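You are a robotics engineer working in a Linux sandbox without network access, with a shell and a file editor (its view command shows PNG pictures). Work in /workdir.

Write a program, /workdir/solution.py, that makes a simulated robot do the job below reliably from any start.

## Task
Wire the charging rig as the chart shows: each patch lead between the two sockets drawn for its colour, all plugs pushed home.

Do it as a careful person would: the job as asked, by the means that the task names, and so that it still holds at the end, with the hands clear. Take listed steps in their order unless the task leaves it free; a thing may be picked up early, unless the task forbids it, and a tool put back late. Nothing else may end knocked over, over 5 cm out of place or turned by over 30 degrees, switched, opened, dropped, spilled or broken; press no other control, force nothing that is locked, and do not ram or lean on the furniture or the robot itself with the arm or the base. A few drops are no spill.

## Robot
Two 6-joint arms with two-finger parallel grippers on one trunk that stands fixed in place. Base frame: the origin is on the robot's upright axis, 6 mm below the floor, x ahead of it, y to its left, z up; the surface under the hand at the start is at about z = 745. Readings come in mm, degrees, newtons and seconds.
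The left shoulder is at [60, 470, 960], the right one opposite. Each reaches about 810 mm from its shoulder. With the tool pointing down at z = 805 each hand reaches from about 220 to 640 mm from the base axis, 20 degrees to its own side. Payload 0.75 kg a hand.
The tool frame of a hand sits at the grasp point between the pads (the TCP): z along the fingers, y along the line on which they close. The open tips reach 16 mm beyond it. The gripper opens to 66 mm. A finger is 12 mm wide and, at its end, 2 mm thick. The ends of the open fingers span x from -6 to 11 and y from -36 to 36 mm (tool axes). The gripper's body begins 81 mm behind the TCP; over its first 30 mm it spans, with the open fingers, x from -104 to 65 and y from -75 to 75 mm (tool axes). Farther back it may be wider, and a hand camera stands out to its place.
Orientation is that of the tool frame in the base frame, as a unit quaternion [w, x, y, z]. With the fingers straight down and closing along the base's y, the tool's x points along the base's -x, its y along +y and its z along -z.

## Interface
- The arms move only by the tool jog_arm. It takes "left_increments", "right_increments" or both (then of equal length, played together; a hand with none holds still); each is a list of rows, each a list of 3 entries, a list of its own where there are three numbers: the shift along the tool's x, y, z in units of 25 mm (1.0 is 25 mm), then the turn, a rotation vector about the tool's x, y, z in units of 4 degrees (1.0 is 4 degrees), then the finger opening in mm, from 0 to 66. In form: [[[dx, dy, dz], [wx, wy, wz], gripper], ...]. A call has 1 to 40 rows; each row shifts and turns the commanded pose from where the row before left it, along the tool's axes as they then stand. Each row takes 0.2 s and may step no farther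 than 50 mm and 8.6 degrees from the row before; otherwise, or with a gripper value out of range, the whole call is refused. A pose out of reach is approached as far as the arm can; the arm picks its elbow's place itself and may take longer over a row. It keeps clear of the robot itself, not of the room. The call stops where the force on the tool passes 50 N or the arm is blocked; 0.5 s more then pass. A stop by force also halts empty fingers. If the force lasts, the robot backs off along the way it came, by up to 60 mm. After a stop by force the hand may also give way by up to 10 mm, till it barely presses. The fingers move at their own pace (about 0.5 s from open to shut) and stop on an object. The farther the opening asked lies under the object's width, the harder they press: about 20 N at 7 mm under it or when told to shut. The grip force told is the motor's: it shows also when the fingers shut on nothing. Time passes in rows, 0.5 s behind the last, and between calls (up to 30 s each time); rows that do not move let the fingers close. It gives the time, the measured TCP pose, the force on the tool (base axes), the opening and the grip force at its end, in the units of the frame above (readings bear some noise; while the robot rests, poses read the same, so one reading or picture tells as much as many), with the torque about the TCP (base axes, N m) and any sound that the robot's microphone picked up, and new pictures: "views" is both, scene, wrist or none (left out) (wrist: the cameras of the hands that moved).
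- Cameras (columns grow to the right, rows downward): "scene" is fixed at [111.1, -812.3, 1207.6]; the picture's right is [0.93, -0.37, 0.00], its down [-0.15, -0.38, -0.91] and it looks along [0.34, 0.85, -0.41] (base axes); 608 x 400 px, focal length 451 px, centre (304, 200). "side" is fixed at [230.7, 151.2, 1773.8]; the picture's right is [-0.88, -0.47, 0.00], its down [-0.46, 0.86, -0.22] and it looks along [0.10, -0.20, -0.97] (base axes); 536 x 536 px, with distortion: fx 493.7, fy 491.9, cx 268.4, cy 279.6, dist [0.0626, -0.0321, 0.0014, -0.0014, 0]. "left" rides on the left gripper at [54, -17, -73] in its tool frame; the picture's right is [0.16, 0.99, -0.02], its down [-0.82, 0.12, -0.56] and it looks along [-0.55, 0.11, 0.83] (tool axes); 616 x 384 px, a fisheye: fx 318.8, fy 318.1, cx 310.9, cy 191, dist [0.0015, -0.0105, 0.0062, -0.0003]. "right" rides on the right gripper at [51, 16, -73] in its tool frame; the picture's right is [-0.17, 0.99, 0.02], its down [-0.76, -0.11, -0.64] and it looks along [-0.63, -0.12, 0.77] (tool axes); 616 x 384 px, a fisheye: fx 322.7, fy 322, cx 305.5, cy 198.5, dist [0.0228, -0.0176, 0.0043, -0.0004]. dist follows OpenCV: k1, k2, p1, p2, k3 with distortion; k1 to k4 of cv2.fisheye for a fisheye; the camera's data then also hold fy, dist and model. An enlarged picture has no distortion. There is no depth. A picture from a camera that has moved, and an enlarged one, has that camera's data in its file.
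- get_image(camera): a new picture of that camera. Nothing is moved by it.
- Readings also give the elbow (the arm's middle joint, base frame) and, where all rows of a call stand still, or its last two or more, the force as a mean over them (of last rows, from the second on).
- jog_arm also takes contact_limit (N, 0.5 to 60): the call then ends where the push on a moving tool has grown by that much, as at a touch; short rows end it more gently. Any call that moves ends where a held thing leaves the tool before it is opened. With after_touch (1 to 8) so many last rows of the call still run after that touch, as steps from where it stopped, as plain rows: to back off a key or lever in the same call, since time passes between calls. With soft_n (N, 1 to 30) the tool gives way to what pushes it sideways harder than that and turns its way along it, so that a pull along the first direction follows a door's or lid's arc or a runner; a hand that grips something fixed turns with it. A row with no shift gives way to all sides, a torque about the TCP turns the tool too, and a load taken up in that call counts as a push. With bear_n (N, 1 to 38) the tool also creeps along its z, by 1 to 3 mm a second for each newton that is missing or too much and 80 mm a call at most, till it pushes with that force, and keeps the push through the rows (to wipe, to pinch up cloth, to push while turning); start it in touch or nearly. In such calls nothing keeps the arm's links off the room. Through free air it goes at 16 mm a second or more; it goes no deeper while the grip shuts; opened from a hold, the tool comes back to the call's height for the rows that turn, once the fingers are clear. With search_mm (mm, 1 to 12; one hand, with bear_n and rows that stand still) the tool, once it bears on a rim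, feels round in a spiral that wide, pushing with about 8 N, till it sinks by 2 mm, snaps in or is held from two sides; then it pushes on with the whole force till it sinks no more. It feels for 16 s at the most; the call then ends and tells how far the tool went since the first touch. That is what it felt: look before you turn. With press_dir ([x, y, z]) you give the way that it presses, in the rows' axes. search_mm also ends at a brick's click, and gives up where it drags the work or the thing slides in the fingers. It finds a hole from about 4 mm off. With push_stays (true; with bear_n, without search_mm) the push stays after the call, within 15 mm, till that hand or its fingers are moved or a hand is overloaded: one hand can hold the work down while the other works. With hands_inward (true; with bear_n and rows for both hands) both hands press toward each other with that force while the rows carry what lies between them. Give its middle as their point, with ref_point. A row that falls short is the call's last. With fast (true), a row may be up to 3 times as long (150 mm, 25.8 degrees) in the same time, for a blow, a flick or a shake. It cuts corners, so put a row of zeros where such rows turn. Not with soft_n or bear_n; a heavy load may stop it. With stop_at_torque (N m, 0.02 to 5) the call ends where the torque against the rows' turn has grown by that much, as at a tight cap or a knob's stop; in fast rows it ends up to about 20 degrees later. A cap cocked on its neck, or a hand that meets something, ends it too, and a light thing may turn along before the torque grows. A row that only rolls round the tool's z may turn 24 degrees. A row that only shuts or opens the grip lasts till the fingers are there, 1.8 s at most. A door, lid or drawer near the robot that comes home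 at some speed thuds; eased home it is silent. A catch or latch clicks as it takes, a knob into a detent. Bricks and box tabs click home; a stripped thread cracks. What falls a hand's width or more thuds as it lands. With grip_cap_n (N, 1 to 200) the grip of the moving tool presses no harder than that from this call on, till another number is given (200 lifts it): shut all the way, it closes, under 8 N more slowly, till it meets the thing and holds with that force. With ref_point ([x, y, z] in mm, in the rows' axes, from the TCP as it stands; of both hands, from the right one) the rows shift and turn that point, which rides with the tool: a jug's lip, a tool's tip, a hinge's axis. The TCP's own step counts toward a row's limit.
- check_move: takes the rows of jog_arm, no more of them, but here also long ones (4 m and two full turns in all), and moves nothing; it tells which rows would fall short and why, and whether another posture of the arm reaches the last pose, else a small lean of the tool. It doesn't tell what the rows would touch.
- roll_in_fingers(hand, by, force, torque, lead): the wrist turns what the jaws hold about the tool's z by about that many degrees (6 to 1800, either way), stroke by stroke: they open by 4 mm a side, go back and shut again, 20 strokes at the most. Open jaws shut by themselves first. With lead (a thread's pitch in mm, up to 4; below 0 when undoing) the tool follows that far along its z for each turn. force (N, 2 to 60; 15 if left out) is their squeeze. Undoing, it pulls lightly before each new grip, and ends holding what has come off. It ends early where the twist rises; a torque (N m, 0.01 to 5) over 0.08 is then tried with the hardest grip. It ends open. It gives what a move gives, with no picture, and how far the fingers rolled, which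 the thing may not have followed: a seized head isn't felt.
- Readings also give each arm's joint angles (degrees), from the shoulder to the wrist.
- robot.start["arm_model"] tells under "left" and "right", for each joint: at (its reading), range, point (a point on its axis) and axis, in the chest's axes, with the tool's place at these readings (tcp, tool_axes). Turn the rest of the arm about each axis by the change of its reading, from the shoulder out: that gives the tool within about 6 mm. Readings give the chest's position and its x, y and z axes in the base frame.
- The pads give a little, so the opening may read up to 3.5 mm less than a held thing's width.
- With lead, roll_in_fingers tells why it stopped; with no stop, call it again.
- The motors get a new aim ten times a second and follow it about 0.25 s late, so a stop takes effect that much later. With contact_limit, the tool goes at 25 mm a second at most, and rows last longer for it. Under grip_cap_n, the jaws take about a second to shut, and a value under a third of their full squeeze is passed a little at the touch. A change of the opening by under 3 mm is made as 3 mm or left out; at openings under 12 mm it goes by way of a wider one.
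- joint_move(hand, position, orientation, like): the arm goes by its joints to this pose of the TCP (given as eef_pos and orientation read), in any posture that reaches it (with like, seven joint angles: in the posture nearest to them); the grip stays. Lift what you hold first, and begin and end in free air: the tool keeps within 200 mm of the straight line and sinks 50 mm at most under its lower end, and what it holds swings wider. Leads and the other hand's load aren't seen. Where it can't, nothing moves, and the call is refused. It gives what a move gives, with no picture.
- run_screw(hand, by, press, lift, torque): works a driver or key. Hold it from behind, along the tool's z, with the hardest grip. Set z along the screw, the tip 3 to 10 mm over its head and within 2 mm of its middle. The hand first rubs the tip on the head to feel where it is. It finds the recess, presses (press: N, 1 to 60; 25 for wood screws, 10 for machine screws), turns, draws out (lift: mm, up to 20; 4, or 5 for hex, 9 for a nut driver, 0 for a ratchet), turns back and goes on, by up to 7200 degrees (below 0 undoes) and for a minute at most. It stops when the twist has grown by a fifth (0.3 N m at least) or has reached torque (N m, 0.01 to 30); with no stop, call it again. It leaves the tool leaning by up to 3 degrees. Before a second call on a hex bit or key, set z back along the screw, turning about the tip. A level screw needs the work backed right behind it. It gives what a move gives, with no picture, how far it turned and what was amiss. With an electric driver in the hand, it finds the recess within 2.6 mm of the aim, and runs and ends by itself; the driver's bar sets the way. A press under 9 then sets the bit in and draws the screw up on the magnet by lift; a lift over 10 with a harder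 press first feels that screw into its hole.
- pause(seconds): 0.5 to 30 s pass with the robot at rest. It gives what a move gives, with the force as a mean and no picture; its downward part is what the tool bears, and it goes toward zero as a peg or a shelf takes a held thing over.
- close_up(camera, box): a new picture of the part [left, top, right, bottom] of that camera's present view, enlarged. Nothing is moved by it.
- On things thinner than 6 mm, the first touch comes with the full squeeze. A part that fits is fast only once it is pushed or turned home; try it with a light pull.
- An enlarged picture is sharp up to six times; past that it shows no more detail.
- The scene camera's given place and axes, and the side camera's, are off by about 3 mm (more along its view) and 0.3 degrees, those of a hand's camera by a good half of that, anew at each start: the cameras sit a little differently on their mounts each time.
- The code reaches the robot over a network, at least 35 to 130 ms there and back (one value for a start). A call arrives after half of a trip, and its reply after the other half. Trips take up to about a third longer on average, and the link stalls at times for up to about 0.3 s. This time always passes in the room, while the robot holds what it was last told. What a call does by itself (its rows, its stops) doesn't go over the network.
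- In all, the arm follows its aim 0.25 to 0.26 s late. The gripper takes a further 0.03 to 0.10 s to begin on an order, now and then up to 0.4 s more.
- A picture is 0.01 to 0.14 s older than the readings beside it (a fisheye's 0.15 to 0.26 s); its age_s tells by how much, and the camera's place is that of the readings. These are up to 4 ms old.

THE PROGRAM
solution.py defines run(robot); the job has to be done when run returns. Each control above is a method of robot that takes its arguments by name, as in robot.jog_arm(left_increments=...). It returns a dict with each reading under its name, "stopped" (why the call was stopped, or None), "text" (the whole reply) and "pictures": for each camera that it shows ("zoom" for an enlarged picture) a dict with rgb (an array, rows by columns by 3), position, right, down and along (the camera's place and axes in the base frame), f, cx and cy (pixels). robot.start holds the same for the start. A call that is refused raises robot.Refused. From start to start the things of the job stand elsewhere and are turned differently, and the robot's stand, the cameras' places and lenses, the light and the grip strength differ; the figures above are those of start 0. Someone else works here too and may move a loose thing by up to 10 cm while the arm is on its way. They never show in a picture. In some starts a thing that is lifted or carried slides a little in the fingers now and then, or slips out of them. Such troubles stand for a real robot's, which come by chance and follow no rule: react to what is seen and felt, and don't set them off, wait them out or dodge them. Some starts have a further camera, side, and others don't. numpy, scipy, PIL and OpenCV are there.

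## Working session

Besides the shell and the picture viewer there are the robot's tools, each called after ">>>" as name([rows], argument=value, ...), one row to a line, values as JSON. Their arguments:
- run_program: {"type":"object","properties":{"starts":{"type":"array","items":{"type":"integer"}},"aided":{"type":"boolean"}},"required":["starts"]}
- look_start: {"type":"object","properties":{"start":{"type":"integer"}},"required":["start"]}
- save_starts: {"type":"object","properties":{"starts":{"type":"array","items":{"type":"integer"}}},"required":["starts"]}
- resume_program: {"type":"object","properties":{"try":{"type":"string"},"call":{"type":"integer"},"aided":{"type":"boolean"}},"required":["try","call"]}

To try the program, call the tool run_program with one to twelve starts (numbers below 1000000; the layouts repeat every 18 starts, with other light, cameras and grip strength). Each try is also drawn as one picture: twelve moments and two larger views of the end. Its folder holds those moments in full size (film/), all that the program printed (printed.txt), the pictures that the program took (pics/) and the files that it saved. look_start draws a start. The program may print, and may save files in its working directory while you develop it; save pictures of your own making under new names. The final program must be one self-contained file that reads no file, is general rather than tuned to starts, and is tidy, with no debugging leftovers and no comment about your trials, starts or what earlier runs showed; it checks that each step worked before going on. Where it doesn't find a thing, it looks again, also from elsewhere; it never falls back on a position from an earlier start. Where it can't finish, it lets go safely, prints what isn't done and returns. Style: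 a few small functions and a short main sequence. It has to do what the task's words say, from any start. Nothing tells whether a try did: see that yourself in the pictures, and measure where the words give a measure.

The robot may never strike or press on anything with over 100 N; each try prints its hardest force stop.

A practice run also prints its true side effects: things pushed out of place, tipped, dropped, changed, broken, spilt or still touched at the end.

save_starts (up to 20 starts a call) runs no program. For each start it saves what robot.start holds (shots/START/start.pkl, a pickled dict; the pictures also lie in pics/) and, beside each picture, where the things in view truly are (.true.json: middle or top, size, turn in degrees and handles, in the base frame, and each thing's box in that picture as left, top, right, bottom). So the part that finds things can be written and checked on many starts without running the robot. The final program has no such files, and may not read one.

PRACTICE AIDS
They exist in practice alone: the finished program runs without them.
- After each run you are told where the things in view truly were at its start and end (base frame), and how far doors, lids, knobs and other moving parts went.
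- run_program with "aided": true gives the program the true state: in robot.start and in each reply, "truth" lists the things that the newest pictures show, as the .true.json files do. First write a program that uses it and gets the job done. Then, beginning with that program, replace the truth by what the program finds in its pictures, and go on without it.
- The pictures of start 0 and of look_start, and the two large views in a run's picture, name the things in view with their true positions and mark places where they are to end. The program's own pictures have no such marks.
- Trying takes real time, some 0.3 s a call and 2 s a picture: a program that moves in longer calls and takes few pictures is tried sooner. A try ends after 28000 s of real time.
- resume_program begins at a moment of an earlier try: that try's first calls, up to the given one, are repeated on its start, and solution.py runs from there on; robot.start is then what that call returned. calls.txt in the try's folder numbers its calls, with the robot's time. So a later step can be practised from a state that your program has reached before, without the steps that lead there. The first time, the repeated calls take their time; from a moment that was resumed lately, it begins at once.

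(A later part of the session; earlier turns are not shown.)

```bash
cd /workdir && cat src/c_rig.py src/d_plug.py
```

```text
# ---------------------------------------------------------------- the rig

def sweep(arms, aside):
    """Pictures of the bench from well above it, with both hands in many postures."""
    views = []
    for y in (400, 270, 140, 10):
        for x, z, tilt, yaw in ((330, 950, -10, 0), (400, 890, 12, 20), (370, 920, 30, -20)):
            move_together({arm: [shift(x + aside, y - 205 + 205 * arm.side + aside / 2, z - aside / 3) @ hand_down(tilt, yaw)] for arm in arms})
            views += [look(arm) for arm in arms]
    return views


def park(arm):
    """Draw the hand up and back toward its shoulder, then out of the other hand's way."""
    inward = 60 * unit(arm.pivots[0, :2] - arm.pose[:2, 3])
    rise = [shift(*inward, BENCH + 150 - arm.pose[2, 3]) @ arm.pose] if arm.pose[2, 3] < BENCH + 140 else []
    move(arm, *rise, shift(330, 440 * arm.side, BENCH + 230) @ hand_down(10))


def near_views(arm, sockets):
    """Pictures of the sockets that the arm reaches, in the postures that it will work in."""
    views = []
    for k, socket in enumerate(sockets[::arm.side]):
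        for back, up, tilt, yaw in ((70, 35, 20, 0), (110, 70, 5, -25))[k % 2], ((90, 50, 35, -25), (80, 60, 25, 20))[k % 2]:
            goals = [socket @ shift(-back, 0, up) @ hand_down(tilt, yaw * arm.side, -roll * arm.side) for roll in (0, 15, 25)]
            goals = [goal for goal in goals if arm.ease(goal) > 8]
            if goals:
                move(arm, goals[0])
                views.append(look(arm))
    park(arm)
    return views


def find_panel(points):
    """The upright plane that the instruments' fronts share, as a frame with x into them and z = 0 at its origin."""
    flat = points[(points[:, 2] > BENCH) & (points[:, 2] < BENCH + 120) & (points[:, 0] < 750), :2]
    on = np.zeros(len(flat), bool)
    for yaw in np.radians(np.arange(-35, 35, 0.25)):
        depth = flat @ (np.cos(yaw), np.sin(yaw))
        near = np.abs(depth[:, None] - depth) < 2
        on = max(on, *near, key=np.count_nonzero)
    if on.sum() < 25:
        raise Trouble("the rig's front is not in sight")
    slope, x = least_squares(lambda fit: np.polyval(fit, flat[on, 1]) - flat[on, 0],
                             np.polyfit(flat[on, 1], flat[on, 0], 1), loss="cauchy", f_scale=0.4).x
    DBG("panel", on.sum(), len(flat), x, -np.degrees(np.arctan(slope)))
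    return shift(x) @ turn("z", -np.degrees(np.arctan(slope)))


def mosaic(views, points, normal, balanced=False):
    """One picture of a flat grid of points, blended from the views that see it best.

    If balanced, each view's colours count relative to the commonest one in it.
    """
    total, weights = 0, 1e-30
    for view in views:
        colour, clear = view.sample(points, np.sqrt(view.rgb / np.float32(255)), ndimage.distance_transform_edt(np.pad(view.clear(), 1))[1:-1, 1:-1])
        if balanced and clear.any():
            colour /= np.median(colour[clear > 0], 0)
        towards = points - view.pose[:3, 3]
        weight = (clear.clip(0, 30) * (np.abs(towards @ normal) / (towards ** 2).sum(-1)) ** 4)[..., None]
        total, weights = total + colour * weight, weights + weight
    return (total / weights).astype(np.float32)


def roundness(image, radius):
    """For each pixel, the share of the contrast near it that depends on the distance from it alone."""
    rings = np.hypot(*np.ogrid[-radius:radius + 1, -radius:radius + 1]).round()
    disc = (rings <= radius) / np.count_nonzero(rings <= radius)
    mean = cv2.filter2D(image, -1, disc)
    whole = cv2.filter2D(image ** 2, -1, disc) - mean ** 2
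    radial = sum((cv2.filter2D(image, -1, (rings == r) / (rings == r).sum()) - mean) ** 2 * disc[rings == r].sum()
                 for r in range(radius + 1))
    return radial.sum(2) / (whole.sum(2) + 1e-3)


def row_of_twelve(score):
    """Rows and columns of the twelve best peaks that stand in one line, from left to right."""
    peaks = np.argwhere((score == ndimage.maximum_filter(score, 40)) & (score > 0.3))
    peaks = peaks[np.argsort(-score[tuple(peaks.T)])]
    rows = [peaks[np.abs(peaks[:, 0] - row) <= 8] for row in peaks[:, 0]]
    best = max(rows, key=lambda row: score[tuple(row[:12].T)].sum(), default=[])
    DBG("rings", score[tuple(np.transpose(best))][[0, 10, 11, min(12, len(best) - 1)]] if len(best) else None)
    if len(best) < 12:
        raise Trouble("not all twelve sockets are in sight")
    return best[np.argsort(best[:12, 1])]


def find_sockets(views, points):
    panel = find_panel(points)
    face = apply(panel, grid([0], np.arange(600, -600, -0.5), BENCH + np.arange(80, 0, -0.5)).swapaxes(0, 1))
    rings = row_of_twelve(roundness(mosaic(views, face, panel[:3, 0]), 22))
    return [frame(face[row, column], panel[:3, :3]) for row, column in rings]


def chart_frame(points, sockets):
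    """The card that leans behind the rig, as a frame in its middle with x into it."""
    middle = (sockets[0] + sockets[-1]) / 2
    local = apply(inverse(middle), points)
    local = local[(local[:, 0] > 100) & (np.abs(local[:, 1]) < 330) & (local[:, 2] > 40)]
    if len(local) < 8:
        raise Trouble("the chart is not in sight")

    def card(fit):
        return frame(np.median(local, 0)) @ turn("ZY", *fit[1:]) @ shift(fit[0])

    fit = least_squares(lambda fit: apply(inverse(card(fit)), local)[:, 0], [1, 1, 25], loss="cauchy", f_scale=2)
    return middle @ card(fit.x)


def read_chart(views, card):
    """The colour of the lead that the chart draws to each socket."""
    image = mosaic(views, apply(card, grid([0], np.arange(400, -400, -0.5), np.arange(150, -150, -0.5)).swapaxes(0, 1)),
                   card[:3, 0])
    ring = -np.exp(-(np.hypot(*np.ogrid[-20:21, -20:21]) - 10) ** 2 / 14).astype(np.float32)
    inks = []
    for row, column in row_of_twelve(cv2.matchTemplate(image.mean(2)[:-40], ring, cv2.TM_CCOEFF_NORMED)) + 20:
        across = image[row + 32:row + 52, column - 22:column + 23].mean(0) ** 2
        shade = 1 - across / np.percentile(across, 75, axis=0)
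        inks.append(shade[12 + shade[12:-12].sum(1).argmax()])
    likeness = unit(np.array(inks)) @ unit(1 - np.repeat(list(INKS.values()), 2, axis=0)).T
    sockets, ends = linear_sum_assignment(-likeness)
    DBG("chart", ends // 2, likeness[sockets, ends]); globals()["INK"] = np.array(inks)
    if likeness[sockets, ends].min() < 0.93:
        raise Trouble("the chart's colours are unclear")
    return [list(INKS)[end // 2] for end in ends]


class Rig:
    """The sockets, the colours that belong in them, and the mat before them at the height of a lying plug."""

    def __init__(self, sockets, colours):
        self.sockets, self.colours = sockets, colours
        self.filled = {}
        self.size = np.linalg.norm(sockets[6] - sockets[9]) / 132
        self.mat = (sockets[0] + sockets[-1]) / 2 @ shift(z=-38.5 * self.size)

    def vacant(self, colour):
        return [k for k, own in enumerate(self.colours) if own == colour and k not in self.filled]

    def contains(self, points, margin):
        """Which of the points lie within the row of instruments."""
        x, y, z = np.moveaxis(apply(inverse(self.mat), points), -1, 0)
        return (x > -margin) & (np.abs(y) < 342 * self.size + margin) & (z < 108 + margin)

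    def twin(self, k):
        """The socket at the other end of socket k's lead."""
        return next(self.sockets[other] for other, own in enumerate(self.colours) if own == self.colours[k] and other != k)


def survey(arms):
    """Calibrate the arms, find the sockets and read the chart; look again from elsewhere if that fails."""
    views = []
    for aside in (0, -30, -60):
        try:
            views += sweep(arms, aside)
            sockets = find_sockets(views, calibrate(arms, views))
            park(arms[1])
            for arm in arms:
                views += near_views(arm, sockets)
            points = calibrate(arms, views)
            sockets = find_sockets(views, points)
            return Rig(sockets, read_chart(views, chart_frame(points, sockets)))
        except Trouble as trouble:
            DBG("TROUBLE", trouble)
            reason = trouble
    raise reason


# ---------------------------------------------------------------- seeing leads and plugs

# Each lead's colour against the mat: the logarithms of red and of blue over green.
TINTS = {"red": (1.15, -0.17), "yellow": (0.2, -0.8), "purple": (0.6, 0.7), "blue": (-0.45, 0.5), "green": (-0.65, -0.4)}


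class Leads:
    """Maps of a level patch, one for each colour: how much each millimetre looks like that lead; 1 and more is sure."""

    def __init__(self, rig, views, pose, xs, ys):
        self.views, self.corner = views, pose @ shift(xs[0], ys[0])
        points = apply(pose, grid(xs, ys, [0]))
        picture = mosaic(views, points, (0, 0, 1), balanced=True)
        picture[rig.contains(points, 3) | ~picture.any(-1)] = 1
        ratio = np.log(0.94 * picture ** 2 + 0.06)
        tint = ratio[..., ::2] - ratio[..., 1:2] - np.float32([0.1, 0])
        tints = np.float32(list(TINTS.values()))
        nearest = (tint @ unit(tints).T).argmax(-1)
        self.maps = {colour: ((tint @ own / (own @ own) - 0.35) / 0.3).clip(0, 2) * (nearest == k)
                     for k, (colour, own) in enumerate(zip(TINTS, tints))}
        dark = ((tint[..., 0] - ratio.max(-1) - 0.1) / 0.3).clip(0, 3)
        self.maps["black"] = dark * (3 - 6 * np.linalg.norm(tint, axis=-1)).clip(0, 1)

    def share(self, pose, xs, ys, colours=INKS):
        """The share of some places, given in a pose's frame, that leads of these colours take up."""
        places = apply(inverse(self.corner) @ pose, grid(xs, ys, [0])).T[:2]
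        return np.max([ndimage.map_coordinates(self.maps[colour], places, order=1) for colour in colours], 0).clip(0, 1).mean()

    def plugs(self, colour):
        """Scores and poses of a lead's plugs, the clearest first: thick parts with a cord behind them."""
        thick = cv2.morphologyEx(self.maps[colour], cv2.MORPH_OPEN, cv2.getStructuringElement(cv2.MORPH_ELLIPSE, (9, 9)))
        thick, thin = thick.clip(0, 1), (self.maps[colour] - thick - 0.2).clip(0, 1)
        middles = np.argwhere((cv2.erode(thick, np.ones((5, 5))) > 0.4) & (cv2.blur(thick, (41, 41)) < 0.7))
        middles, yaws = middles[::len(middles) // 2500 + 1], np.arange(0, 360, 5)

        def mean(values, xs, ys, part=np.eye(4)):
            part = (apply(part, grid(xs, ys, [0])).reshape(-1, 3) @ (1, 1j, 0) + 14) * np.exp(1j * np.radians(yaws))[:, None]
            rows, columns = (middles[:, k, None, None] + 60 + way.round().astype(int) for k, way in enumerate((part.real, part.imag)))
            return np.pad(values, 60)[rows, columns].mean(-1)

        behind, ahead = (np.max([mean(thin, range(4, 27, 3), [0], shift(x) @ turn("z", way + bend)) for bend in range(-36, 37, 9)], 0)
                         for x, way in ((-35, 180), (7, 0)))
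        scores = (0.7 * mean(thick, range(-28, 0, 3), (-4.5, 0, 4.5)) - 0.7 * mean(thick, range(-35, 8, 6), (-11, 11))
                  - 0.2 * mean(thick, (-42, 7), (-5, 0, 5)) + 0.4 * behind - 0.15 * ahead)
        found = []
        while scores.size and scores.max() > 0.4:
            k, yaw = np.unravel_index(scores.argmax(), scores.shape)
            found.append((scores.max(), self.corner @ shift(*middles[k]) @ turn("z", yaws[yaw]) @ shift(14)))
            apart = (middles - middles[k]) @ (1, 1j) / np.exp(1j * np.radians(yaws[yaw]))
            scores[(np.abs(apart.real) < 32) & (np.abs(apart.imag) < 13)] = 0
        return found

    def cord(self, colour):
        """Poses on a lead's cord, each with its x along it."""
        smooth = ndimage.gaussian_filter(self.maps[colour].clip(0, 1), 2)
        by_x, by_y = np.gradient(smooth)
        yaws = np.angle(ndimage.gaussian_filter((by_y - 1j * by_x) ** 2, 4), deg=True) / 2
        ridge = (smooth > 0.4) & (smooth > 0.95 * ndimage.maximum_filter(smooth, 3)) & (ndimage.uniform_filter(smooth, 21) < 0.35)
        return [self.corner @ shift(*place) @ turn("z", yaws[tuple(place)]) for place in np.argwhere(ridge)[::5]]


def scan(arms, rig, count):
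    """The leads on the whole mat, seen from other places each time."""
    views = []
    for stop, y in enumerate((-130, 0, 130), count):
        x, tilt = ((-240, 0), (-205, 16))[stop % 2]
        goals = {arm: rig.mat @ shift(x, y + (0, 30, -30)[count % 3] + 200 * arm.side, 200) for arm in arms}
        move_together({arm: [shift(y=arm.side * max(-arm.side * goal[1, 3], 0)) @ goal @ hand_down(tilt)] for arm, goal in goals.items()})
        views += [look(arm) for arm in arms]
    return Leads(rig, views, rig.mat, range(-255, 50), range(-394, 480))
```

```bash
cd /workdir && cat src/e_fit.py src/f_plan.py
```

```text
# Sections through a plug's square body: x and half its width.
BODY = np.array([(-30, 4), (-26, 6), (0, 6)])


def plug_edges(eye):
    """Short strokes along those edges of a plug that show from a place in the plug's frame."""
    corners = np.array([[(x, half * y, half * z) for y, z in ((1, 1), (1, -1), (-1, -1), (-1, 1))] for x, half in BODY])
    edges = [(ring[k], ring[k - 1]) for ring in corners for k in range(4)] + list(zip(*corners[:2])) + list(zip(*corners[1:]))
    for side in unit(np.cross((1, 0, 0), eye)) * [[-1], [1]]:
        edges += [(2 * side, 2 * side + (14, 0, 0)), (3.2 * side - (30, 0, 0), 2.2 * side - (38, 0, 0))]
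    dots = [np.linspace(a, b, 2 + int(np.linalg.norm((a - b) * (0.5, 1, 1)))) for a, b in edges]
    strokes = np.vstack([np.stack([row[:-1], row[1:]], 1) for row in dots])
    sight = strokes.mean(1) + np.geomspace(0.5, 50, 20)[:, None, None] * unit(eye - strokes.mean(1))
    hidden = np.abs(sight[..., 1:]).max(-1) < np.interp(sight[..., 0], *BODY.T, left=0, right=0) - 0.05
    return strokes[~hidden.any(0)]


def edge_field(view, blur):
    """The edges in a picture as complex numbers: their softened contrast, and twice their direction."""
    image = cv2.GaussianBlur(np.log(view.rgb + np.float32(12)), None, blur)
    down, right = np.gradient(image * blur, axis=(0, 1))
    squares = (down - 1j * right) ** 2
    near_finger = np.sign(view.in_tool[1:2, 3])
    return squares.sum(2) / (np.abs(squares).sum(2) + 2e-4) ** 0.8 * view.clear(-1.5, near_finger)


def search_near(views, guess, spread, size):
    """The pose near the guess at which a plug's edges match the pictures best, and how well they do."""
    random, steps, reach = np.random.default_rng(0), np.zeros((1, 6)), spread
    for blur, count in ((1, 4000), (0.7, 2000), (0.5, 1500), (0.35, 1000), (0.25, 600), (0.2, 600), (0.2, 600)):
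        steps = np.vstack([steps, random.choice(steps, count) + reach * random.normal(size=(count, 6))])
        turns = Rotation.from_rotvec(steps[:, 3:], degrees=True).as_matrix()
        poses = np.tile(np.eye(4), (len(steps), 1, 1))
        poses[:, :3, :3], poses[:, :3, 3] = turns, steps[:, :3]
        poses = guess @ shift(-15) @ poses @ shift(15)
        scores = 0
        for view in views:
            eye = apply(inverse(poses[0]), view.pose[:3, 3])
            field = edge_field(view, blur * view.focal[0] / np.linalg.norm(eye))
            strokes = plug_edges(eye).reshape(-1, 3) * size
            ends = view.project(strokes @ poses[:, :3, :3].swapaxes(1, 2) + poses[:, None, :3, 3])
            column, row = np.moveaxis((ends[:, ::2] + ends[:, 1::2]) / 2, -1, 0)
            along = (ends[:, ::2] - ends[:, 1::2]) @ (1, -1j)
            scores = scores + (ndimage.map_coordinates(field, (row, column), order=1) * (along / np.abs(along)) ** 2).real.mean(1) / len(views)
        best = np.argsort(0.002 * ((steps / spread) ** 2).sum(1) - scores)[:count // 50]
        steps, reach = steps[best], np.minimum(reach, blur * np.array([1, 1, 1, 6, 4, 4])) * 0.8
    return poses[best[0]], scores[best[0]]


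def fit_plug(views, guesses, spread, size):
    """The best outcome of a narrow and a wide search round each guess."""
    return max((search_near(views, guess, scale * np.array(spread), size) for guess in guesses for scale in (0.6, 1.0)),
               key=lambda fit: fit[1])


# ---------------------------------------------------------------- planning

AJAR = 21
# Corners of the fingers and of the gripper's body, in the tool's frame.
OUTLINE = np.vstack([grid((x0, x1), (-AJAR / 2 - y, AJAR / 2 + y), [z]).reshape(-1, 3) for z, x0, x1, _, y in FINGER]
                    + [grid(xs, (-y, y), zs).reshape(-1, 3) for xs, y, zs in (((-37, 32), 76, (-77, -103)), ((-104, 65), 35, (-100, -125)))])


def grip(tilt, roll=0):
    """The tool in the frame of a plug that it holds."""
    return turn("x", roll) @ shift(-23, 0, -5.5) @ hand_down(tilt) @ shift(-11, 0, -16)


def middle(plug):
    return apply(plug, (-15, 0, 0))


def comfort(arm, rig, tool):
    """The arm's ease at a pose, as far as it matters; below zero if the rig or a plug in it is in the way."""
    x, _, z = apply(inverse(rig.mat) @ tool, OUTLINE).T
    if ((x > -4) & (z < 112)).any():
        return -180
    heights, *spans = np.transpose(FINGER[::-1])
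    for k in rig.filled:
        x, y, z = apply(inverse(tool) @ rig.sockets[k], grid(range(-32, 0, 8), [0], [0])).T
        front, back, _, width = (np.interp(z, heights, span) for span in spans)
        if ((z < 20) & (x > front - 6) & (x < back + 6) & (np.abs(y) < AJAR / 2 + width + 6)).any():
            return -180
    return min(arm.ease(tool), 10)


def easiest(choices, rate):
    """The first of the choices that is comfortable, else the best one, and its rating."""
    best = None, -np.inf
    for choice in choices:
        best = max(best, (choice, rate(choice)), key=lambda pair: pair[1])
        if best[1] >= 10:
            break
    return best


def nearest_first(arms, *poses):
    return sorted(arms, key=lambda arm: -arm.side * sum(pose[1, 3] for pose in poses))


def seat_for(arm, rig, socket, held):
    """The socket, rolled about its axis as suits the arm, and the comfort there."""
    return easiest([socket @ turn("x", -roll * arm.side) for roll in (0, 12, 24)],
                   lambda seat: min(comfort(arm, rig, seat @ shift(back) @ held) for back in (0, -35)))


def direct_way(arms, rig, plug, socket):
    """An arm and a grip that can both take the plug and put it into the socket, or None."""
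    def rate(way):
        taking = comfort(way[0], rig, plug @ way[1])
        return taking if taking < 0 else min(taking, seat_for(way[0], rig, socket, way[1])[1])

    way, rating = easiest([(arm, grip(tilt)) for arm in nearest_first(arms, plug, socket) for tilt in (26, 22, 18, 32, 40)], rate)
    return way if rating > 0 else None


def any_way(arms, rig, plug):
    """An arm and a grip that can at least take the plug, or None."""
    way, rating = easiest([(arm, grip(tilt)) for tilt in (15, 5, 25, -5, 35, 45, -20) for arm in arms],
                          lambda way: comfort(way[0], rig, plug @ way[1]))
    return way if rating > 0 else None


def cord_between(rig, first, second):
    """Points along the bow that a lead makes between plugs at these two poses."""
    a, b = apply(first, (-38, 0, 0)), apply(second, (-38, 0, 0))
    depth = 0.44 * np.sqrt(max((CORD * rig.size) ** 2 - ((a - b) ** 2).sum(), 0))
    angles = np.linspace(0, np.pi, 40)[:, None]
    bow = a + (b - a) * (1 - np.cos(angles)) / 2 - rig.mat[:3, 0] * depth * np.abs(np.sin(angles)) ** 0.7
    return np.vstack([np.linspace(first[:3, 3], a, 4), bow])


def covering(cord, plug):
    """How far a cord would be in the way of taking a plug, from 0 to 1."""
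    apart = cord[:, None, :2] - apply(plug, grid((-35, -15, 10), [0], [0]))[:, :2]
    return np.clip((38 - np.linalg.norm(apart, axis=-1).min()) / 28, 0, 1)


def loose_plugs(rig, leads, setbacks):
    """For each colour, the likeliest plugs on the mat, as many as it has vacant sockets."""
    def trust(score, plug):
        x, y, _ = middle(inverse(rig.mat) @ plug)
        return score - 0.3 * (x > -16 or abs(y) > 400) - 0.2 * sum(isinstance(trouble, NoPlug) for trouble in setbacks.at(plug))

    loose = {}
    for colour in filter(rig.vacant, INKS):
        found = sorted(((trust(*spot), spot[1]) for spot in leads.plugs(colour)), key=lambda pair: -pair[0])
        loose[colour] = found[:len(rig.vacant(colour))]
        DBG("spot", colour, *[np.r_[(inverse(rig.mat) @ p)[:2, 3], heading(inverse(rig.mat) @ p), s].round(2) for s, p in found[:4]])
    return loose


def next_job(rig, leads, setbacks):
    """The plug to take next and its socket: its lead is to cover no other plug and not to cross itself."""
    loose, jobs = loose_plugs(rig, leads, setbacks), []
    for colour, found in loose.items():
        for (trust, plug), k in itertools.product(found, rig.vacant(colour)):
            socket, twin = rig.sockets[k], rig.twin(k)
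            unsure = len(found) < len(rig.vacant(colour)) or found[-1][0] < 0.55
            cost = 2 * unsure + max(0.6 - trust, 0) + 0.4 * len(setbacks.at(plug))
            cost += 2 * leads.share(plug, range(-30, -6, 2), (-14, -11, 11, 14))
            mates = [other for _, other in found if other is not plug]
            for mate in mates:
                outward = unit(socket[:3, 3] - twin[:3, 3])
                cost += 0.2 + 3 * sum((middle(pose) - middle(mate)) @ outward < room for pose, room in ((plug, 0), (socket, 20)))
            cord = cord_between(rig, socket, (mates + [twin])[0])
            cost += sum(covering(cord, other) for own in loose if own != colour for _, other in loose[own])
            jobs.append((cost, plug, k))
    if not jobs:
        raise Trouble("no loose plug is in sight")
    DBG("costs", *["%d:%.2f" % (k, c) for c, _, k in sorted(jobs, key=lambda job: job[0])[:5]])
    return min(jobs, key=lambda job: job[0])[1:]


def resting_place(arms, arm, rig, leads, socket, held):
    """A free place where the arm can lay its plug so that it can be taken to the socket from there."""
    start = arm.pose @ inverse(held)
    below = frame([*socket[:2, 3], rig.mat[2, 3]], socket[:3, :3])
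    places = {(x, y, yaw): below @ shift(x, y) @ turn("z", yaw)
              for x in (-45, -65, -90, -120) for y in range(-200, 201, 20) for yaw in (0, -30, 30, -60, 60)}
    order = sorted(places, key=lambda key: 1500 * leads.share(places[key], range(-36, 18, 3), range(-18, 19, 3))
                   + abs(key[1]) / 2 + abs(key[2]) + np.linalg.norm(places[key][:2, 3] - start[:2, 3]) / 2)
    reachable = []
    for key in order:
        if comfort(arm, rig, places[key] @ held) > 2:
            reachable.append(places[key])
            if all(direct_way(arms, rig, places[key] @ shift(-10) @ turn("z", spring), socket) for spring in (-12, 12)):
                DBG("rest at", key, len(reachable))
                return places[key]
    if not reachable:
        raise Trouble("there is no place to lay the plug down")
    return reachable[0]


def run_up_for(arm, rig, leads, plug, held, least):
    """How far behind their grip the fingers come down, so as to land on no cord. Near the plug, black is its shadow."""
    def cost(run_up):
        landing = plug @ shift(-run_up)
        cords = sum(leads.share(landing, range(-33, -3, 2), np.r_[ys, -ys], colours)
                    for ys, colours in ((np.arange(10, 16), TINTS), (np.arange(15, 20), ["black"])))
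        return max(cords, 0.03) + run_up / 700 + (comfort(arm, rig, landing @ held) < -5)

    return min(range(least, 60, 4), key=cost)


def way_out(leads, plug, colour, run_up):
    """How far a plug must be drawn back to come out from under the cords that cross it ahead of the fingers."""
    def cord_leaves(place, side):
        return max(leads.share(place @ turn("z", side * slant), np.arange(7, 19) / np.sin(np.radians(slant)), [0], set(INKS) - {colour})
                   for slant in range(30, 151, 8)) > 0.75

    crossings = (x for x in range(-20 - run_up, 22, 3) if all(cord_leaves(plug @ shift(x), side) for side in (-1, 1)))
    return 28 - next(crossings, 28)


def cord_grip(arms, rig, leads, colour, near):
    """An arm, and a pose in which it can pinch a lead's cord at a free spot near a place."""
    def cost(spot):
        return (np.linalg.norm(spot[:2, 3] - near[:2]) / 100 + 3 * leads.share(spot, range(-12, 13, 3), (-13, -9, -6, 6, 9, 13))
                - 2 * leads.share(spot, range(-15, 16, 3), [0], [colour]))

    for spot in sorted(leads.cord(colour), key=cost)[:80]:
        arm = nearest_first(arms, spot)[0]
        tools = [spot @ turn("z", yaw) @ shift(17) @ grip(tilt, roll) for roll in (0, -15, 15) for tilt in (0, 12, -12) for yaw in (0, 180)]
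        tool, rating = easiest(tools, lambda tool: comfort(arm, rig, tool))
        if rating > 0:
            return arm, tool
    raise NoPlug("no hand can take the %s lead where it lies" % colour)


class Setbacks(list):
    """The places at which a plug gave trouble."""

    def at(self, plug):
        return [trouble for place, trouble in self if np.linalg.norm(middle(plug) - middle(place)) < 20]
```

```bash
cd /workdir && cat src/g_main.py src/z_dev.py
```

```text
# ---------------------------------------------------------------- taking and carrying

def look_down_on(arm, point, height=120):
    poses = [frame(point) @ hand_down(lean, 0, -lean * arm.side) @ shift(z=-height) for lean in (0, 8, 16, 24)]
    move(arm, easiest(poses, arm.ease)[0])


def sight_plug(arm, rig, leads, plug, colour):
    """Look closely at a plug that was spotted; gives its pose, the leads round it and the close view."""
    look_down_on(arm, middle(plug))
    views = leads.views + [look(arm)]
    near = [pose for _, pose in Leads(rig, views[-1:], plug, range(-85, 45), range(-60, 60)).plugs(colour)
            if np.linalg.norm(middle(pose) - middle(plug)) < 20] + [plug]
    view = close_up(arm, middle(near[0]), 42)
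    plug, match = fit_plug([view], (near[0], near[0] @ shift(-28) @ turn("z", 180)), (3, 3, 1, 3, 1, 6), rig.size)
    DBG("fit1", err(rig.mat, plug), match, err(near[0], plug), len(near))
    plug = frame(plug[:3, 3]) @ turn("z", heading(plug))
    around = Leads(rig, views, plug @ shift(z=8), range(-110, 45), range(-60, 60))
    other_colour = around.share(plug, range(-24, -2), (-3, 0, 3), set(TINTS) - {colour}) > 0.7
    if match < 0.24 or other_colour or rig.contains(plug[:3, 3], 0):
        raise NoPlug("there is no %s plug where one was spotted" % colour)
    return plug, around, view


def measure_plug(arm, rig, view, plug, held):
    """The plug's exact pose, with the help of a second view from just above it."""
    arm.opening = AJAR
    move(arm, shift(z=50) @ plug @ shift(-20) @ held)
    views = [view, close_up(arm, middle(plug), 40)]
    plug, match = fit_plug(views, [plug], (2, 2, 2.5, 10, 5, 4), rig.size)
    DBG("fit2", err(rig.mat, plug), match); KEEP("lying", views, plug, rig.size)
    if match < 0.22:
        raise NoPlug("the plug does not show clearly")
    return plug


def come_down(arm, goal, run_up):
    """Line the fingers up, lower them astride the cord and slide them up to the goal."""
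    behind = shift(*run_up * unit(goal[:2, 0])) @ goal
    move(arm, shift(z=45) @ behind, shift(z=24) @ behind, stride=8)
    for height in (19, 15, 14, 13, 12):
        move(arm, shift(z=height) @ behind, stride=8)
        if height < 16 and abs((inverse(goal) @ arm.pose)[1, 3]) < 1.5:
            break
    jog({arm: arm.commands([shift(z=7 if run_up < 10 else 3) @ behind], 5)})
    for press in (0, 5, 10):
        jog({arm: arm.commands([goal], 5, np.array([0, 0, -press]))})
        miss = arm.pose[:3, 3] - goal[:3, 3]
        if miss[2] < 1.2 and np.linalg.norm(miss) < 5:
            break
    DBG("down", miss @ turn("z", heading(goal) + 180)[:3, :3], arm.force, press, run_up)
    if miss[2] > 3 or np.linalg.norm(miss) > 8:
        raise Trouble("something is in the fingers' way")


def take(arm, rig, plug, held, run_up):
    """Grip a lying plug; gives the tool's pose in the plug's frame."""
    goal = plug @ held
    mat = apply(plug, grid((-26, 0), (-6, 6), (-6, 6)) * rig.size)[..., 2].min()
    goal = shift(z=max(mat + 0.5 - apply(goal, OUTLINE)[:, 2].min(), 0)) @ goal
    if max(comfort(arm, rig, goal @ shift(back)) for back in (0, 4)) < -5:
        raise Trouble("the hand cannot get at the plug")
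    come_down(arm, goal, run_up)
    set_fingers(arm, 0)
    DBG("gap", arm.gap, rig.size)
    if not holds_plug(arm, rig):
        set_fingers(arm, AJAR)
        raise Trouble("the fingers did not close on the plug alone")
    held = inverse(plug) @ arm.pose
    return shift(held[0, 3], 0, held[2, 3]) @ hand_down(np.degrees(np.arctan2(held[0, 2], -held[2, 2])))


def holds_plug(arm, rig):
    """Whether the fingers are as far apart as a plug alone would keep them, less the pads' give."""
    return -1.3 < arm.gap - (12 * rig.size - 0.9) < 0.8


def lift(arm, rig, held, way_out):
    """Draw the plug out from under cords and sockets, and raise it over the other leads."""
    backward = -(arm.pose @ inverse(held))[:2, 0]
    poses = [shift(*length * backward, 7) @ arm.pose for length in range(0, way_out + 5, 5)]
    free = [poses[0], *itertools.takewhile(lambda pose: comfort(arm, rig, pose) > -5, poses[2:])][-1]
    away = frame(rig.mat[:3, 0] * min(-60 - (inverse(rig.mat) @ free @ inverse(held))[0, 3], 0)) @ free
    move(arm, poses[0], free, shift(z=8) @ away, shift(z=CARRY - 7) @ away, stride=15)


def carry(arm, rig, goal, held):
    """Take the plug over the other leads to a pose."""
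    if not holds_plug(arm, rig):
        raise Trouble("the fingers no longer hold the plug alone")
    move(arm, shift(z=rig.mat[2, 3] + CARRY - goal[2, 3]) @ goal @ held, goal @ held, stride=15)


def in_hand(arm, rig, held):
    """The tool's pose in the frame of the plug that it holds, as the camera shows it now."""
    guess = arm.pose @ inverse(held)
    views = [close_up(arm, middle(guess), 28)]
    pivoted = [guess @ shift(-23) @ turn("y", pitch) @ shift(23) for pitch in (0, -10, 10)]
    plug, match = fit_plug(views, pivoted, (3, 1.2, 2.5, 0.5, 8, 0.3), rig.size)
    DBG("hand", err(guess, plug), match, arm.gap); KEEP("hand", views, plug, rig.size)
    if match < 0.2 or not holds_plug(arm, rig):
        raise Trouble("the plug does not sit right in the fingers")
    return inverse(plug) @ arm.pose


def let_go(arm):
    """Open the fingers a little and draw them away."""
    relax(arm)
    set_fingers(arm, AJAR)
    jog({arm: arm.commands([arm.pose @ shift(z=-22), shift(z=50) @ arm.pose @ shift(z=-22)], 15)})


def back_out(arm, rig):
    """Lay down what the hand still holds, and raise it."""
    x, _, height = apply(inverse(rig.mat) @ arm.pose, (11, 0, 16))
    if arm.opening == 0 and arm.gap > 1:
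        away = frame(rig.mat[:3, 0] * min(-85 - x, 0)) @ arm.pose
        jog({arm: arm.commands([away, shift(z=min(2 - height, 0)) @ away], 8)})
    if arm.opening == 0 or height < 45:
        let_go(arm)
    arm.opening = OPEN


def tug(arms, rig, leads, plug, k, behind):
    """Pinch the cord some way behind socket k's plug, and draw the plug by it toward the open mat."""
    arm, tool = cord_grip(arms, rig, leads, rig.colours[k], apply(plug, (-behind, 0, 0)))
    tool = shift(z=rig.mat[2, 3] - 6 * rig.size - apply(tool, OUTLINE)[:, 2].min()) @ tool
    open_mat = apply((rig.sockets[k] + rig.twin(k)) / 2, (-150, 0, 0))
    towards = unit(unit(open_mat[:2] - tool[:2, 3]) + 0.8 * unit(tool[:2, 3] - middle(plug)[:2]))
    DBG("NOTE tug", rig.colours[k], arm.name, err(rig.mat, tool @ inverse(hand_down(0))))
    park(arms[arm is arms[0]])
    arm.opening = AJAR
    move(arm, shift(z=110) @ tool, shift(z=60) @ tool)
    move(arm, shift(z=20) @ tool, stride=10)
    jog({arm: arm.commands([tool], 5, np.array([0, 0, -5]))})
    set_fingers(arm, 0)
    DBG("NOTE pinch", arm.gap, err(tool, arm.pose))
    if arm.gap < 1:
        raise NoPlug("the fingers did not find the cord")
    poses = [shift(*length * towards, 12) @ tool for length in range(0, 61, 10)]
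    move(arm, *itertools.takewhile(lambda pose: arm.ease(pose) > -5, poses), stride=10)
    let_go(arm)


# ---------------------------------------------------------------- plugging in

def press(arm, seat, held, force):
    """Push straight, with a slight twist to and fro; gives how far the plug then stands out."""
    depth = (inverse(seat) @ arm.pose @ inverse(held))[0, 3]
    twists = [seat @ shift(depth) @ turn("x", roll) @ held for roll in (4, -4, 4, -4, 0)]
    jog({arm: arm.commands(twists, 10, force * seat[:3, 0])})
    DBG("push", force, err(seat, arm.pose @ inverse(held)), arm.force, arm.gap, arm.heard)
    return -(inverse(seat) @ arm.pose @ inverse(held))[0, 3]


def try_hole(arm, rig, aim, held):
    """Line the pin up just short of the panel and feed it forward; True if it goes in."""
    def tip():
        depth, *off = apply(inverse(aim) @ arm.pose @ inverse(held), (PIN * rig.size, 0, 0))
        return depth, np.linalg.norm(off)

    for short in (11, 5, 3, 2.5, 2):
        move(arm, aim @ shift(-PIN * rig.size - short) @ held, stride=8)
        if short < 4 and tip()[1] < 1:
            break
    DBG("aimed", err(aim, arm.pose @ inverse(held)), arm.force)
    if tip()[1] > 6:
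        raise Trouble("the lead is caught")
    jog({arm: arm.commands([aim @ shift(9 - PIN * rig.size) @ held], 2.5)})
    DBG("probe", err(aim, arm.pose @ inverse(held)), arm.force)
    return tip()[0] > 2.5 and tip()[1] < 3.5 and press(arm, aim, held, 14) < PIN * rig.size - 6


def find_hole(arm, rig, socket, taken):
    """Put the pin into the socket; gives the seat and the grip."""
    for outward, up in ((0, 0), (0.8, 0), (0, 1.6), (0, -1.6), (-1.8, 0), (2, 0), (1.5, 2.5), (-1.5, 2.5)):
        held = in_hand(arm, rig, taken)
        seat, rating = seat_for(arm, rig, socket, held)
        if rating < -5:
            raise Trouble("the plug cannot be put in as it is held")
        if try_hole(arm, rig, seat @ shift(0, (0.3 + outward) * arm.side, 0.3 + up), held):
            return seat, held
        move(arm, seat @ shift(-35) @ held, stride=8)
    raise Trouble("the pin does not find the socket")


def push_home(arm, seat, held):
    """Push ever harder till the plug snaps in, then once more, and let go."""
    for force in (18, 22, 25, 28, 31, 34, 37):
        snapped = "snap" in arm.heard
        if press(arm, seat, held, force) < -5 or snapped:
            break
    let_go(arm)


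def standing_out(arm, rig, seat):
    """How far a plug stands out of its seat, or None if there is none in it."""
    arm.opening = OPEN
    for back, height in ((40, 70), (60, 95)):
        look_down_on(arm, apply(seat, (-back, 0, 0)), height)
        views = [close_up(arm, middle(seat))]
        plug, match = fit_plug(views, [seat @ shift(-2)], (5, 0.7, 0.4, 15, 1, 1), rig.size)
        DBG("home", err(seat, plug), match); KEEP("home", views, plug, rig.size)
        if match > 0.22:
            return -(inverse(seat) @ plug)[0, 3]
    return None


def make_sure(rig, k):
    """True if socket k's plug is seen to be home. If not, push it again, and failing that, take it out."""
    arm, seat, held = rig.filled[k]
    for attempt in range(3):
        gap = standing_out(arm, rig, seat)
        if gap is None:
            del rig.filled[k]
        if gap is None or gap < 2.1 or attempt == 2:
            return gap is not None and gap < 2.1
        arm.opening = AJAR
        for height in (40, 10, 0):
            move(arm, seat @ shift(-gap) @ held @ shift(z=-height), stride=15)
        set_fingers(arm, 0)
        if attempt == 0:
            push_home(arm, seat, held)
        else:
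            any(press(arm, seat, held, force) > 10 for force in (-8, -14, -20))
            back_out(arm, rig)


# ---------------------------------------------------------------- the job

def wire(arms, rig, leads, plug, k, tries):
    """Take a plug to socket k, or else to a place from which it can be taken there."""
    socket, colour = rig.sockets[k], rig.colours[k]
    arm = (direct_way(arms, rig, plug, socket) or any_way(arms, rig, plug) or nearest_first(arms, plug))[0]
    park(arms[arm is arms[0]])
    direct = way = None
    if tries % 3 < 2:
        plug, around, view = sight_plug(arm, rig, leads, plug, colour)
        direct = direct_way([arm], rig, plug, socket)
        way = direct or any_way([arm], rig, plug)
    if not way:
        return tug(arms, rig, leads, plug, k, 55 + 10 * tries)
    DBG("JOB", colour, k, arm.name, bool(direct), err(rig.mat, plug), np.degrees(np.arctan2(way[1][0, 2], -way[1][2, 2])))
    run_up = run_up_for(arm, rig, around, plug, way[1], 3 + 16 * (tries % 3))
    drawn_back = way_out(around, plug, colour, run_up)
    DBG("approach", run_up, drawn_back)
    held = take(arm, rig, measure_plug(arm, rig, view, plug, way[1]), way[1], run_up)
    lift(arm, rig, held, drawn_back)
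    if direct:
        carry(arm, rig, seat_for(arm, rig, socket, held)[0] @ shift(-35), held)
        seat, held = find_hole(arm, rig, socket, held)
        rig.filled[k] = arm, seat, way[1]
        push_home(arm, seat, held)
        make_sure(rig, k)
    else:
        held = in_hand(arm, rig, held)
        place = resting_place(arms, arm, rig, leads, socket, held)
        carry(arm, rig, shift(z=10) @ place, held)
        jog({arm: arm.commands([shift(z=1) @ place @ held], 4)})
        let_go(arm)


def inspect(arms, rig):
    """The sockets whose plugs are seen to be home."""
    home = set()
    for arm in arms:
        park(arms[arm is arms[0]])
        home |= {k for k in sorted(rig.filled) if rig.filled[k][0] is arm and make_sure(rig, k)}
    return home


def work(arms, rig):
    """Wire one plug after another; gives the sockets that are not done."""
    setbacks = Setbacks()
    for count in range(ROUNDS):
        SAVE(arms, rig)
        plug = None
        try:
            for arm in arms:
                back_out(arm, rig)
            if len(rig.filled) < len(rig.sockets):
                leads = scan(arms, rig, count)
                plug, k = next_job(rig, leads, setbacks)
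                wire(arms, rig, leads, plug, k, len(setbacks.at(plug)))
            elif len(inspect(arms, rig)) == len(rig.sockets):
                return []
        except Trouble as trouble:
            DBG("TROUBLE", trouble)
            if plug is not None:
                setbacks.append((plug, trouble))
    for arm in arms:
        back_out(arm, rig)
    return sorted(set(range(len(rig.sockets))) - inspect(arms, rig))


def run(robot):
    arms = [Arm(robot, "left"), Arm(robot, "right")]
    try:
        rig = survey(arms)
        for k in work(arms, rig):
            print("Not done: the %s plug of socket %d from the left." % (rig.colours[k], k + 1))
    except (Trouble, robot.Refused) as trouble:
        print("The wiring is not done:", trouble)
    for arm in arms:
        with contextlib.suppress(Trouble, robot.Refused):
            if arm.opening == 0:
                let_go(arm)
            park(arm)


# ---- development only
import pickle, time
np.set_printoptions(precision=2, suppress=True, linewidth=220)
LOGTXT = []
def DBG(*a):
    s = ' '.join('%.2f' % x if isinstance(x, (float, np.floating)) else str(x) for x in a)
    LOGTXT.append('[%d] ' % NCALL[0] + s)
    if ECHO: print(LOGTXT[-1])
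NCALL = [0]
ECHO = False
class Recorder:
    def __init__(s, robot):
        s.robot = robot; s.start = robot.start; s.Refused = robot.Refused; s.log = [('start', {}, s.strip(robot.start))]
    def strip(s, r):
        r = dict(r); r['pictures'] = {k: {a: b for a, b in p.items() if a != 'rgb'} for k, p in r.get('pictures', {}).items()}
        return r
    def __getattr__(s, name):
        def call(**kw):
            r = getattr(s.robot, name)(**kw); s.log.append((name, kw, s.strip(r))); NCALL[0] += 1; s.last = r
            if r.get('stopped') or 'out of reach' in r['text']: DBG('STOP', r.get('stopped'), r['text'][:300].split('\n')[0])
            return r
        return call
if 'run' in globals():
    _run = run
    def run(robot):
        rec = Recorder(robot); t0 = time.process_time()
        try: _run(rec)
        except Exception:
            import traceback; DBG(traceback.format_exc()); print('CRASH', traceback.format_exc()[-120:])
        finally:
            DBG('cpu', time.process_time() - t0)
            pickle.dump(rec.log, open('log.pkl', 'wb')); open('dbg.txt', 'w').write('\n'.join(LOGTXT) + '\n')
def restore(robot, folder):
    cal, points, sockets = pickle.load(open('/workdir/runs/%s/state.pkl' % folder, 'rb'))
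    if 'arm_model' not in robot.start: robot.start['arm_model'] = pickle.load(open('/workdir/runs/%s/log.pkl' % folder, 'rb'))[0][2]['arm_model']
    first = pickle.load(open('/workdir/runs/%s/log.pkl' % globals().get('BASE', folder), 'rb'))[0][2]
    rb = type('R', (), {})(); rb.start = first
    for p in first['pictures'].values(): p['rgb'] = np.zeros((384, 616, 3), np.uint8)
    arms = [Arm(rb, 'left'), Arm(rb, 'right')]
    for a in arms: a.robot = robot; a.read(robot.start)
    for a, c in zip(arms, cal): a.offsets, a.mount, a.lag, a.command = c
    return arms, points, sockets
def scene_zoom(robot, X, rad, cam='scene'):
    p = pickle.load(open('/workdir/runs/%s/log.pkl' % BASE, 'rb'))[0][2]['pictures'][cam]
    l = np.array([p['right'], p['down'], p['along']]) @ (X - p['position']); u = l[:2] / l[2] * p['f'] + [p['cx'], p['cy']]; w = rad * p['f'] / l[2]
    robot.close_up(camera=cam, box=[max(0, int(v)) for v in (u[0] - w, u[1] - w, u[0] + w, u[1] + w)])
def err(a, b):
    e = step_between(np.eye(4), inverse(a) @ b); e[3:] = np.degrees(e[3:]); return e.round(1)
def SAVE(arms, rig):
    DBG('SAVE', sorted(rig.filled))
    pickle.dump(([(a.offsets, a.mount, a.lag.copy(), a.command) for a in arms], (rig.colours, {k: (a.name, s, h) for k, (a, s, h) in rig.filled.items()}), rig.sockets), open('state%d.pkl' % NCALL[0], 'wb'))
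KEPT = []
def KEEP(kind, *a):
    if kind != 'map':
        KEPT.append((kind, NCALL[0], len(a[0])) + a[1:]); pickle.dump(KEPT, open('fits.pkl', 'wb'))
def resume(robot, folder, call):
    import glob
    d = '/workdir/runs/' + folder; log = pickle.load(open(d + '/log.pkl', 'rb'))
    n = max(k for k in (int(f.split('state')[-1][:-4]) for f in glob.glob(d + '/state[0-9]*.pkl')) if k <= call)
    cal, (colours, vacant), sockets = pickle.load(open(d + '/state%d.pkl' % n, 'rb'))
    rb = type('R', (), {})(); rb.start = log[0][2]
    for p in rb.start['pictures'].values(): p['rgb'] = np.zeros((384, 616, 3), np.uint8)
    arms = [Arm(rb, 'left'), Arm(rb, 'right')]
    for a, c in zip(arms, cal):
        a.offsets, a.mount, a.lag, a.command = c
        for name, kw, r in log[n + 1:call + 1]:
            for s, w, g in kw.get(a.name + '_increments', []):
                a.command = a.command @ nudged(np.eye(4), np.r_[np.array(s) * 25, np.radians(w) * 4]); a.opening = g
            if a.name + '_increments' in kw:
                a.read(r)
                if r['stopped'] or 'out of reach' in r['text']: a.command = a.forward(a.joints)[0]
        a.robot = robot; a.read(robot.start)
    rig = Rig(sockets, colours); rig.filled = {k: (arms[n == 'right'], s, h) for k, (n, s, h) in vacant.items()}
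    try: fits = [f for f in pickle.load(open(d + '/fits.pkl', 'rb')) if f[0] == 'hand' and f[1] <= call]
    except Exception: fits = []
    held = None
    if fits:
        k = fits[-1][1]; a = arms[log[k][1]['camera'] == 'right']; keep = a.joints
        a.read([r for _, kw, r in log[:k] if a.name + '_increments' in kw][-1]); held = inverse(fits[-1][3]) @ a.pose; a.read(robot.start)
    return arms, rig, held
_wire = wire
def wire(*a):
    try: return _wire(*a)
    except Trouble: raise
    except Exception:
        import traceback; DBG(traceback.format_exc()); raise Trouble('crash')
```

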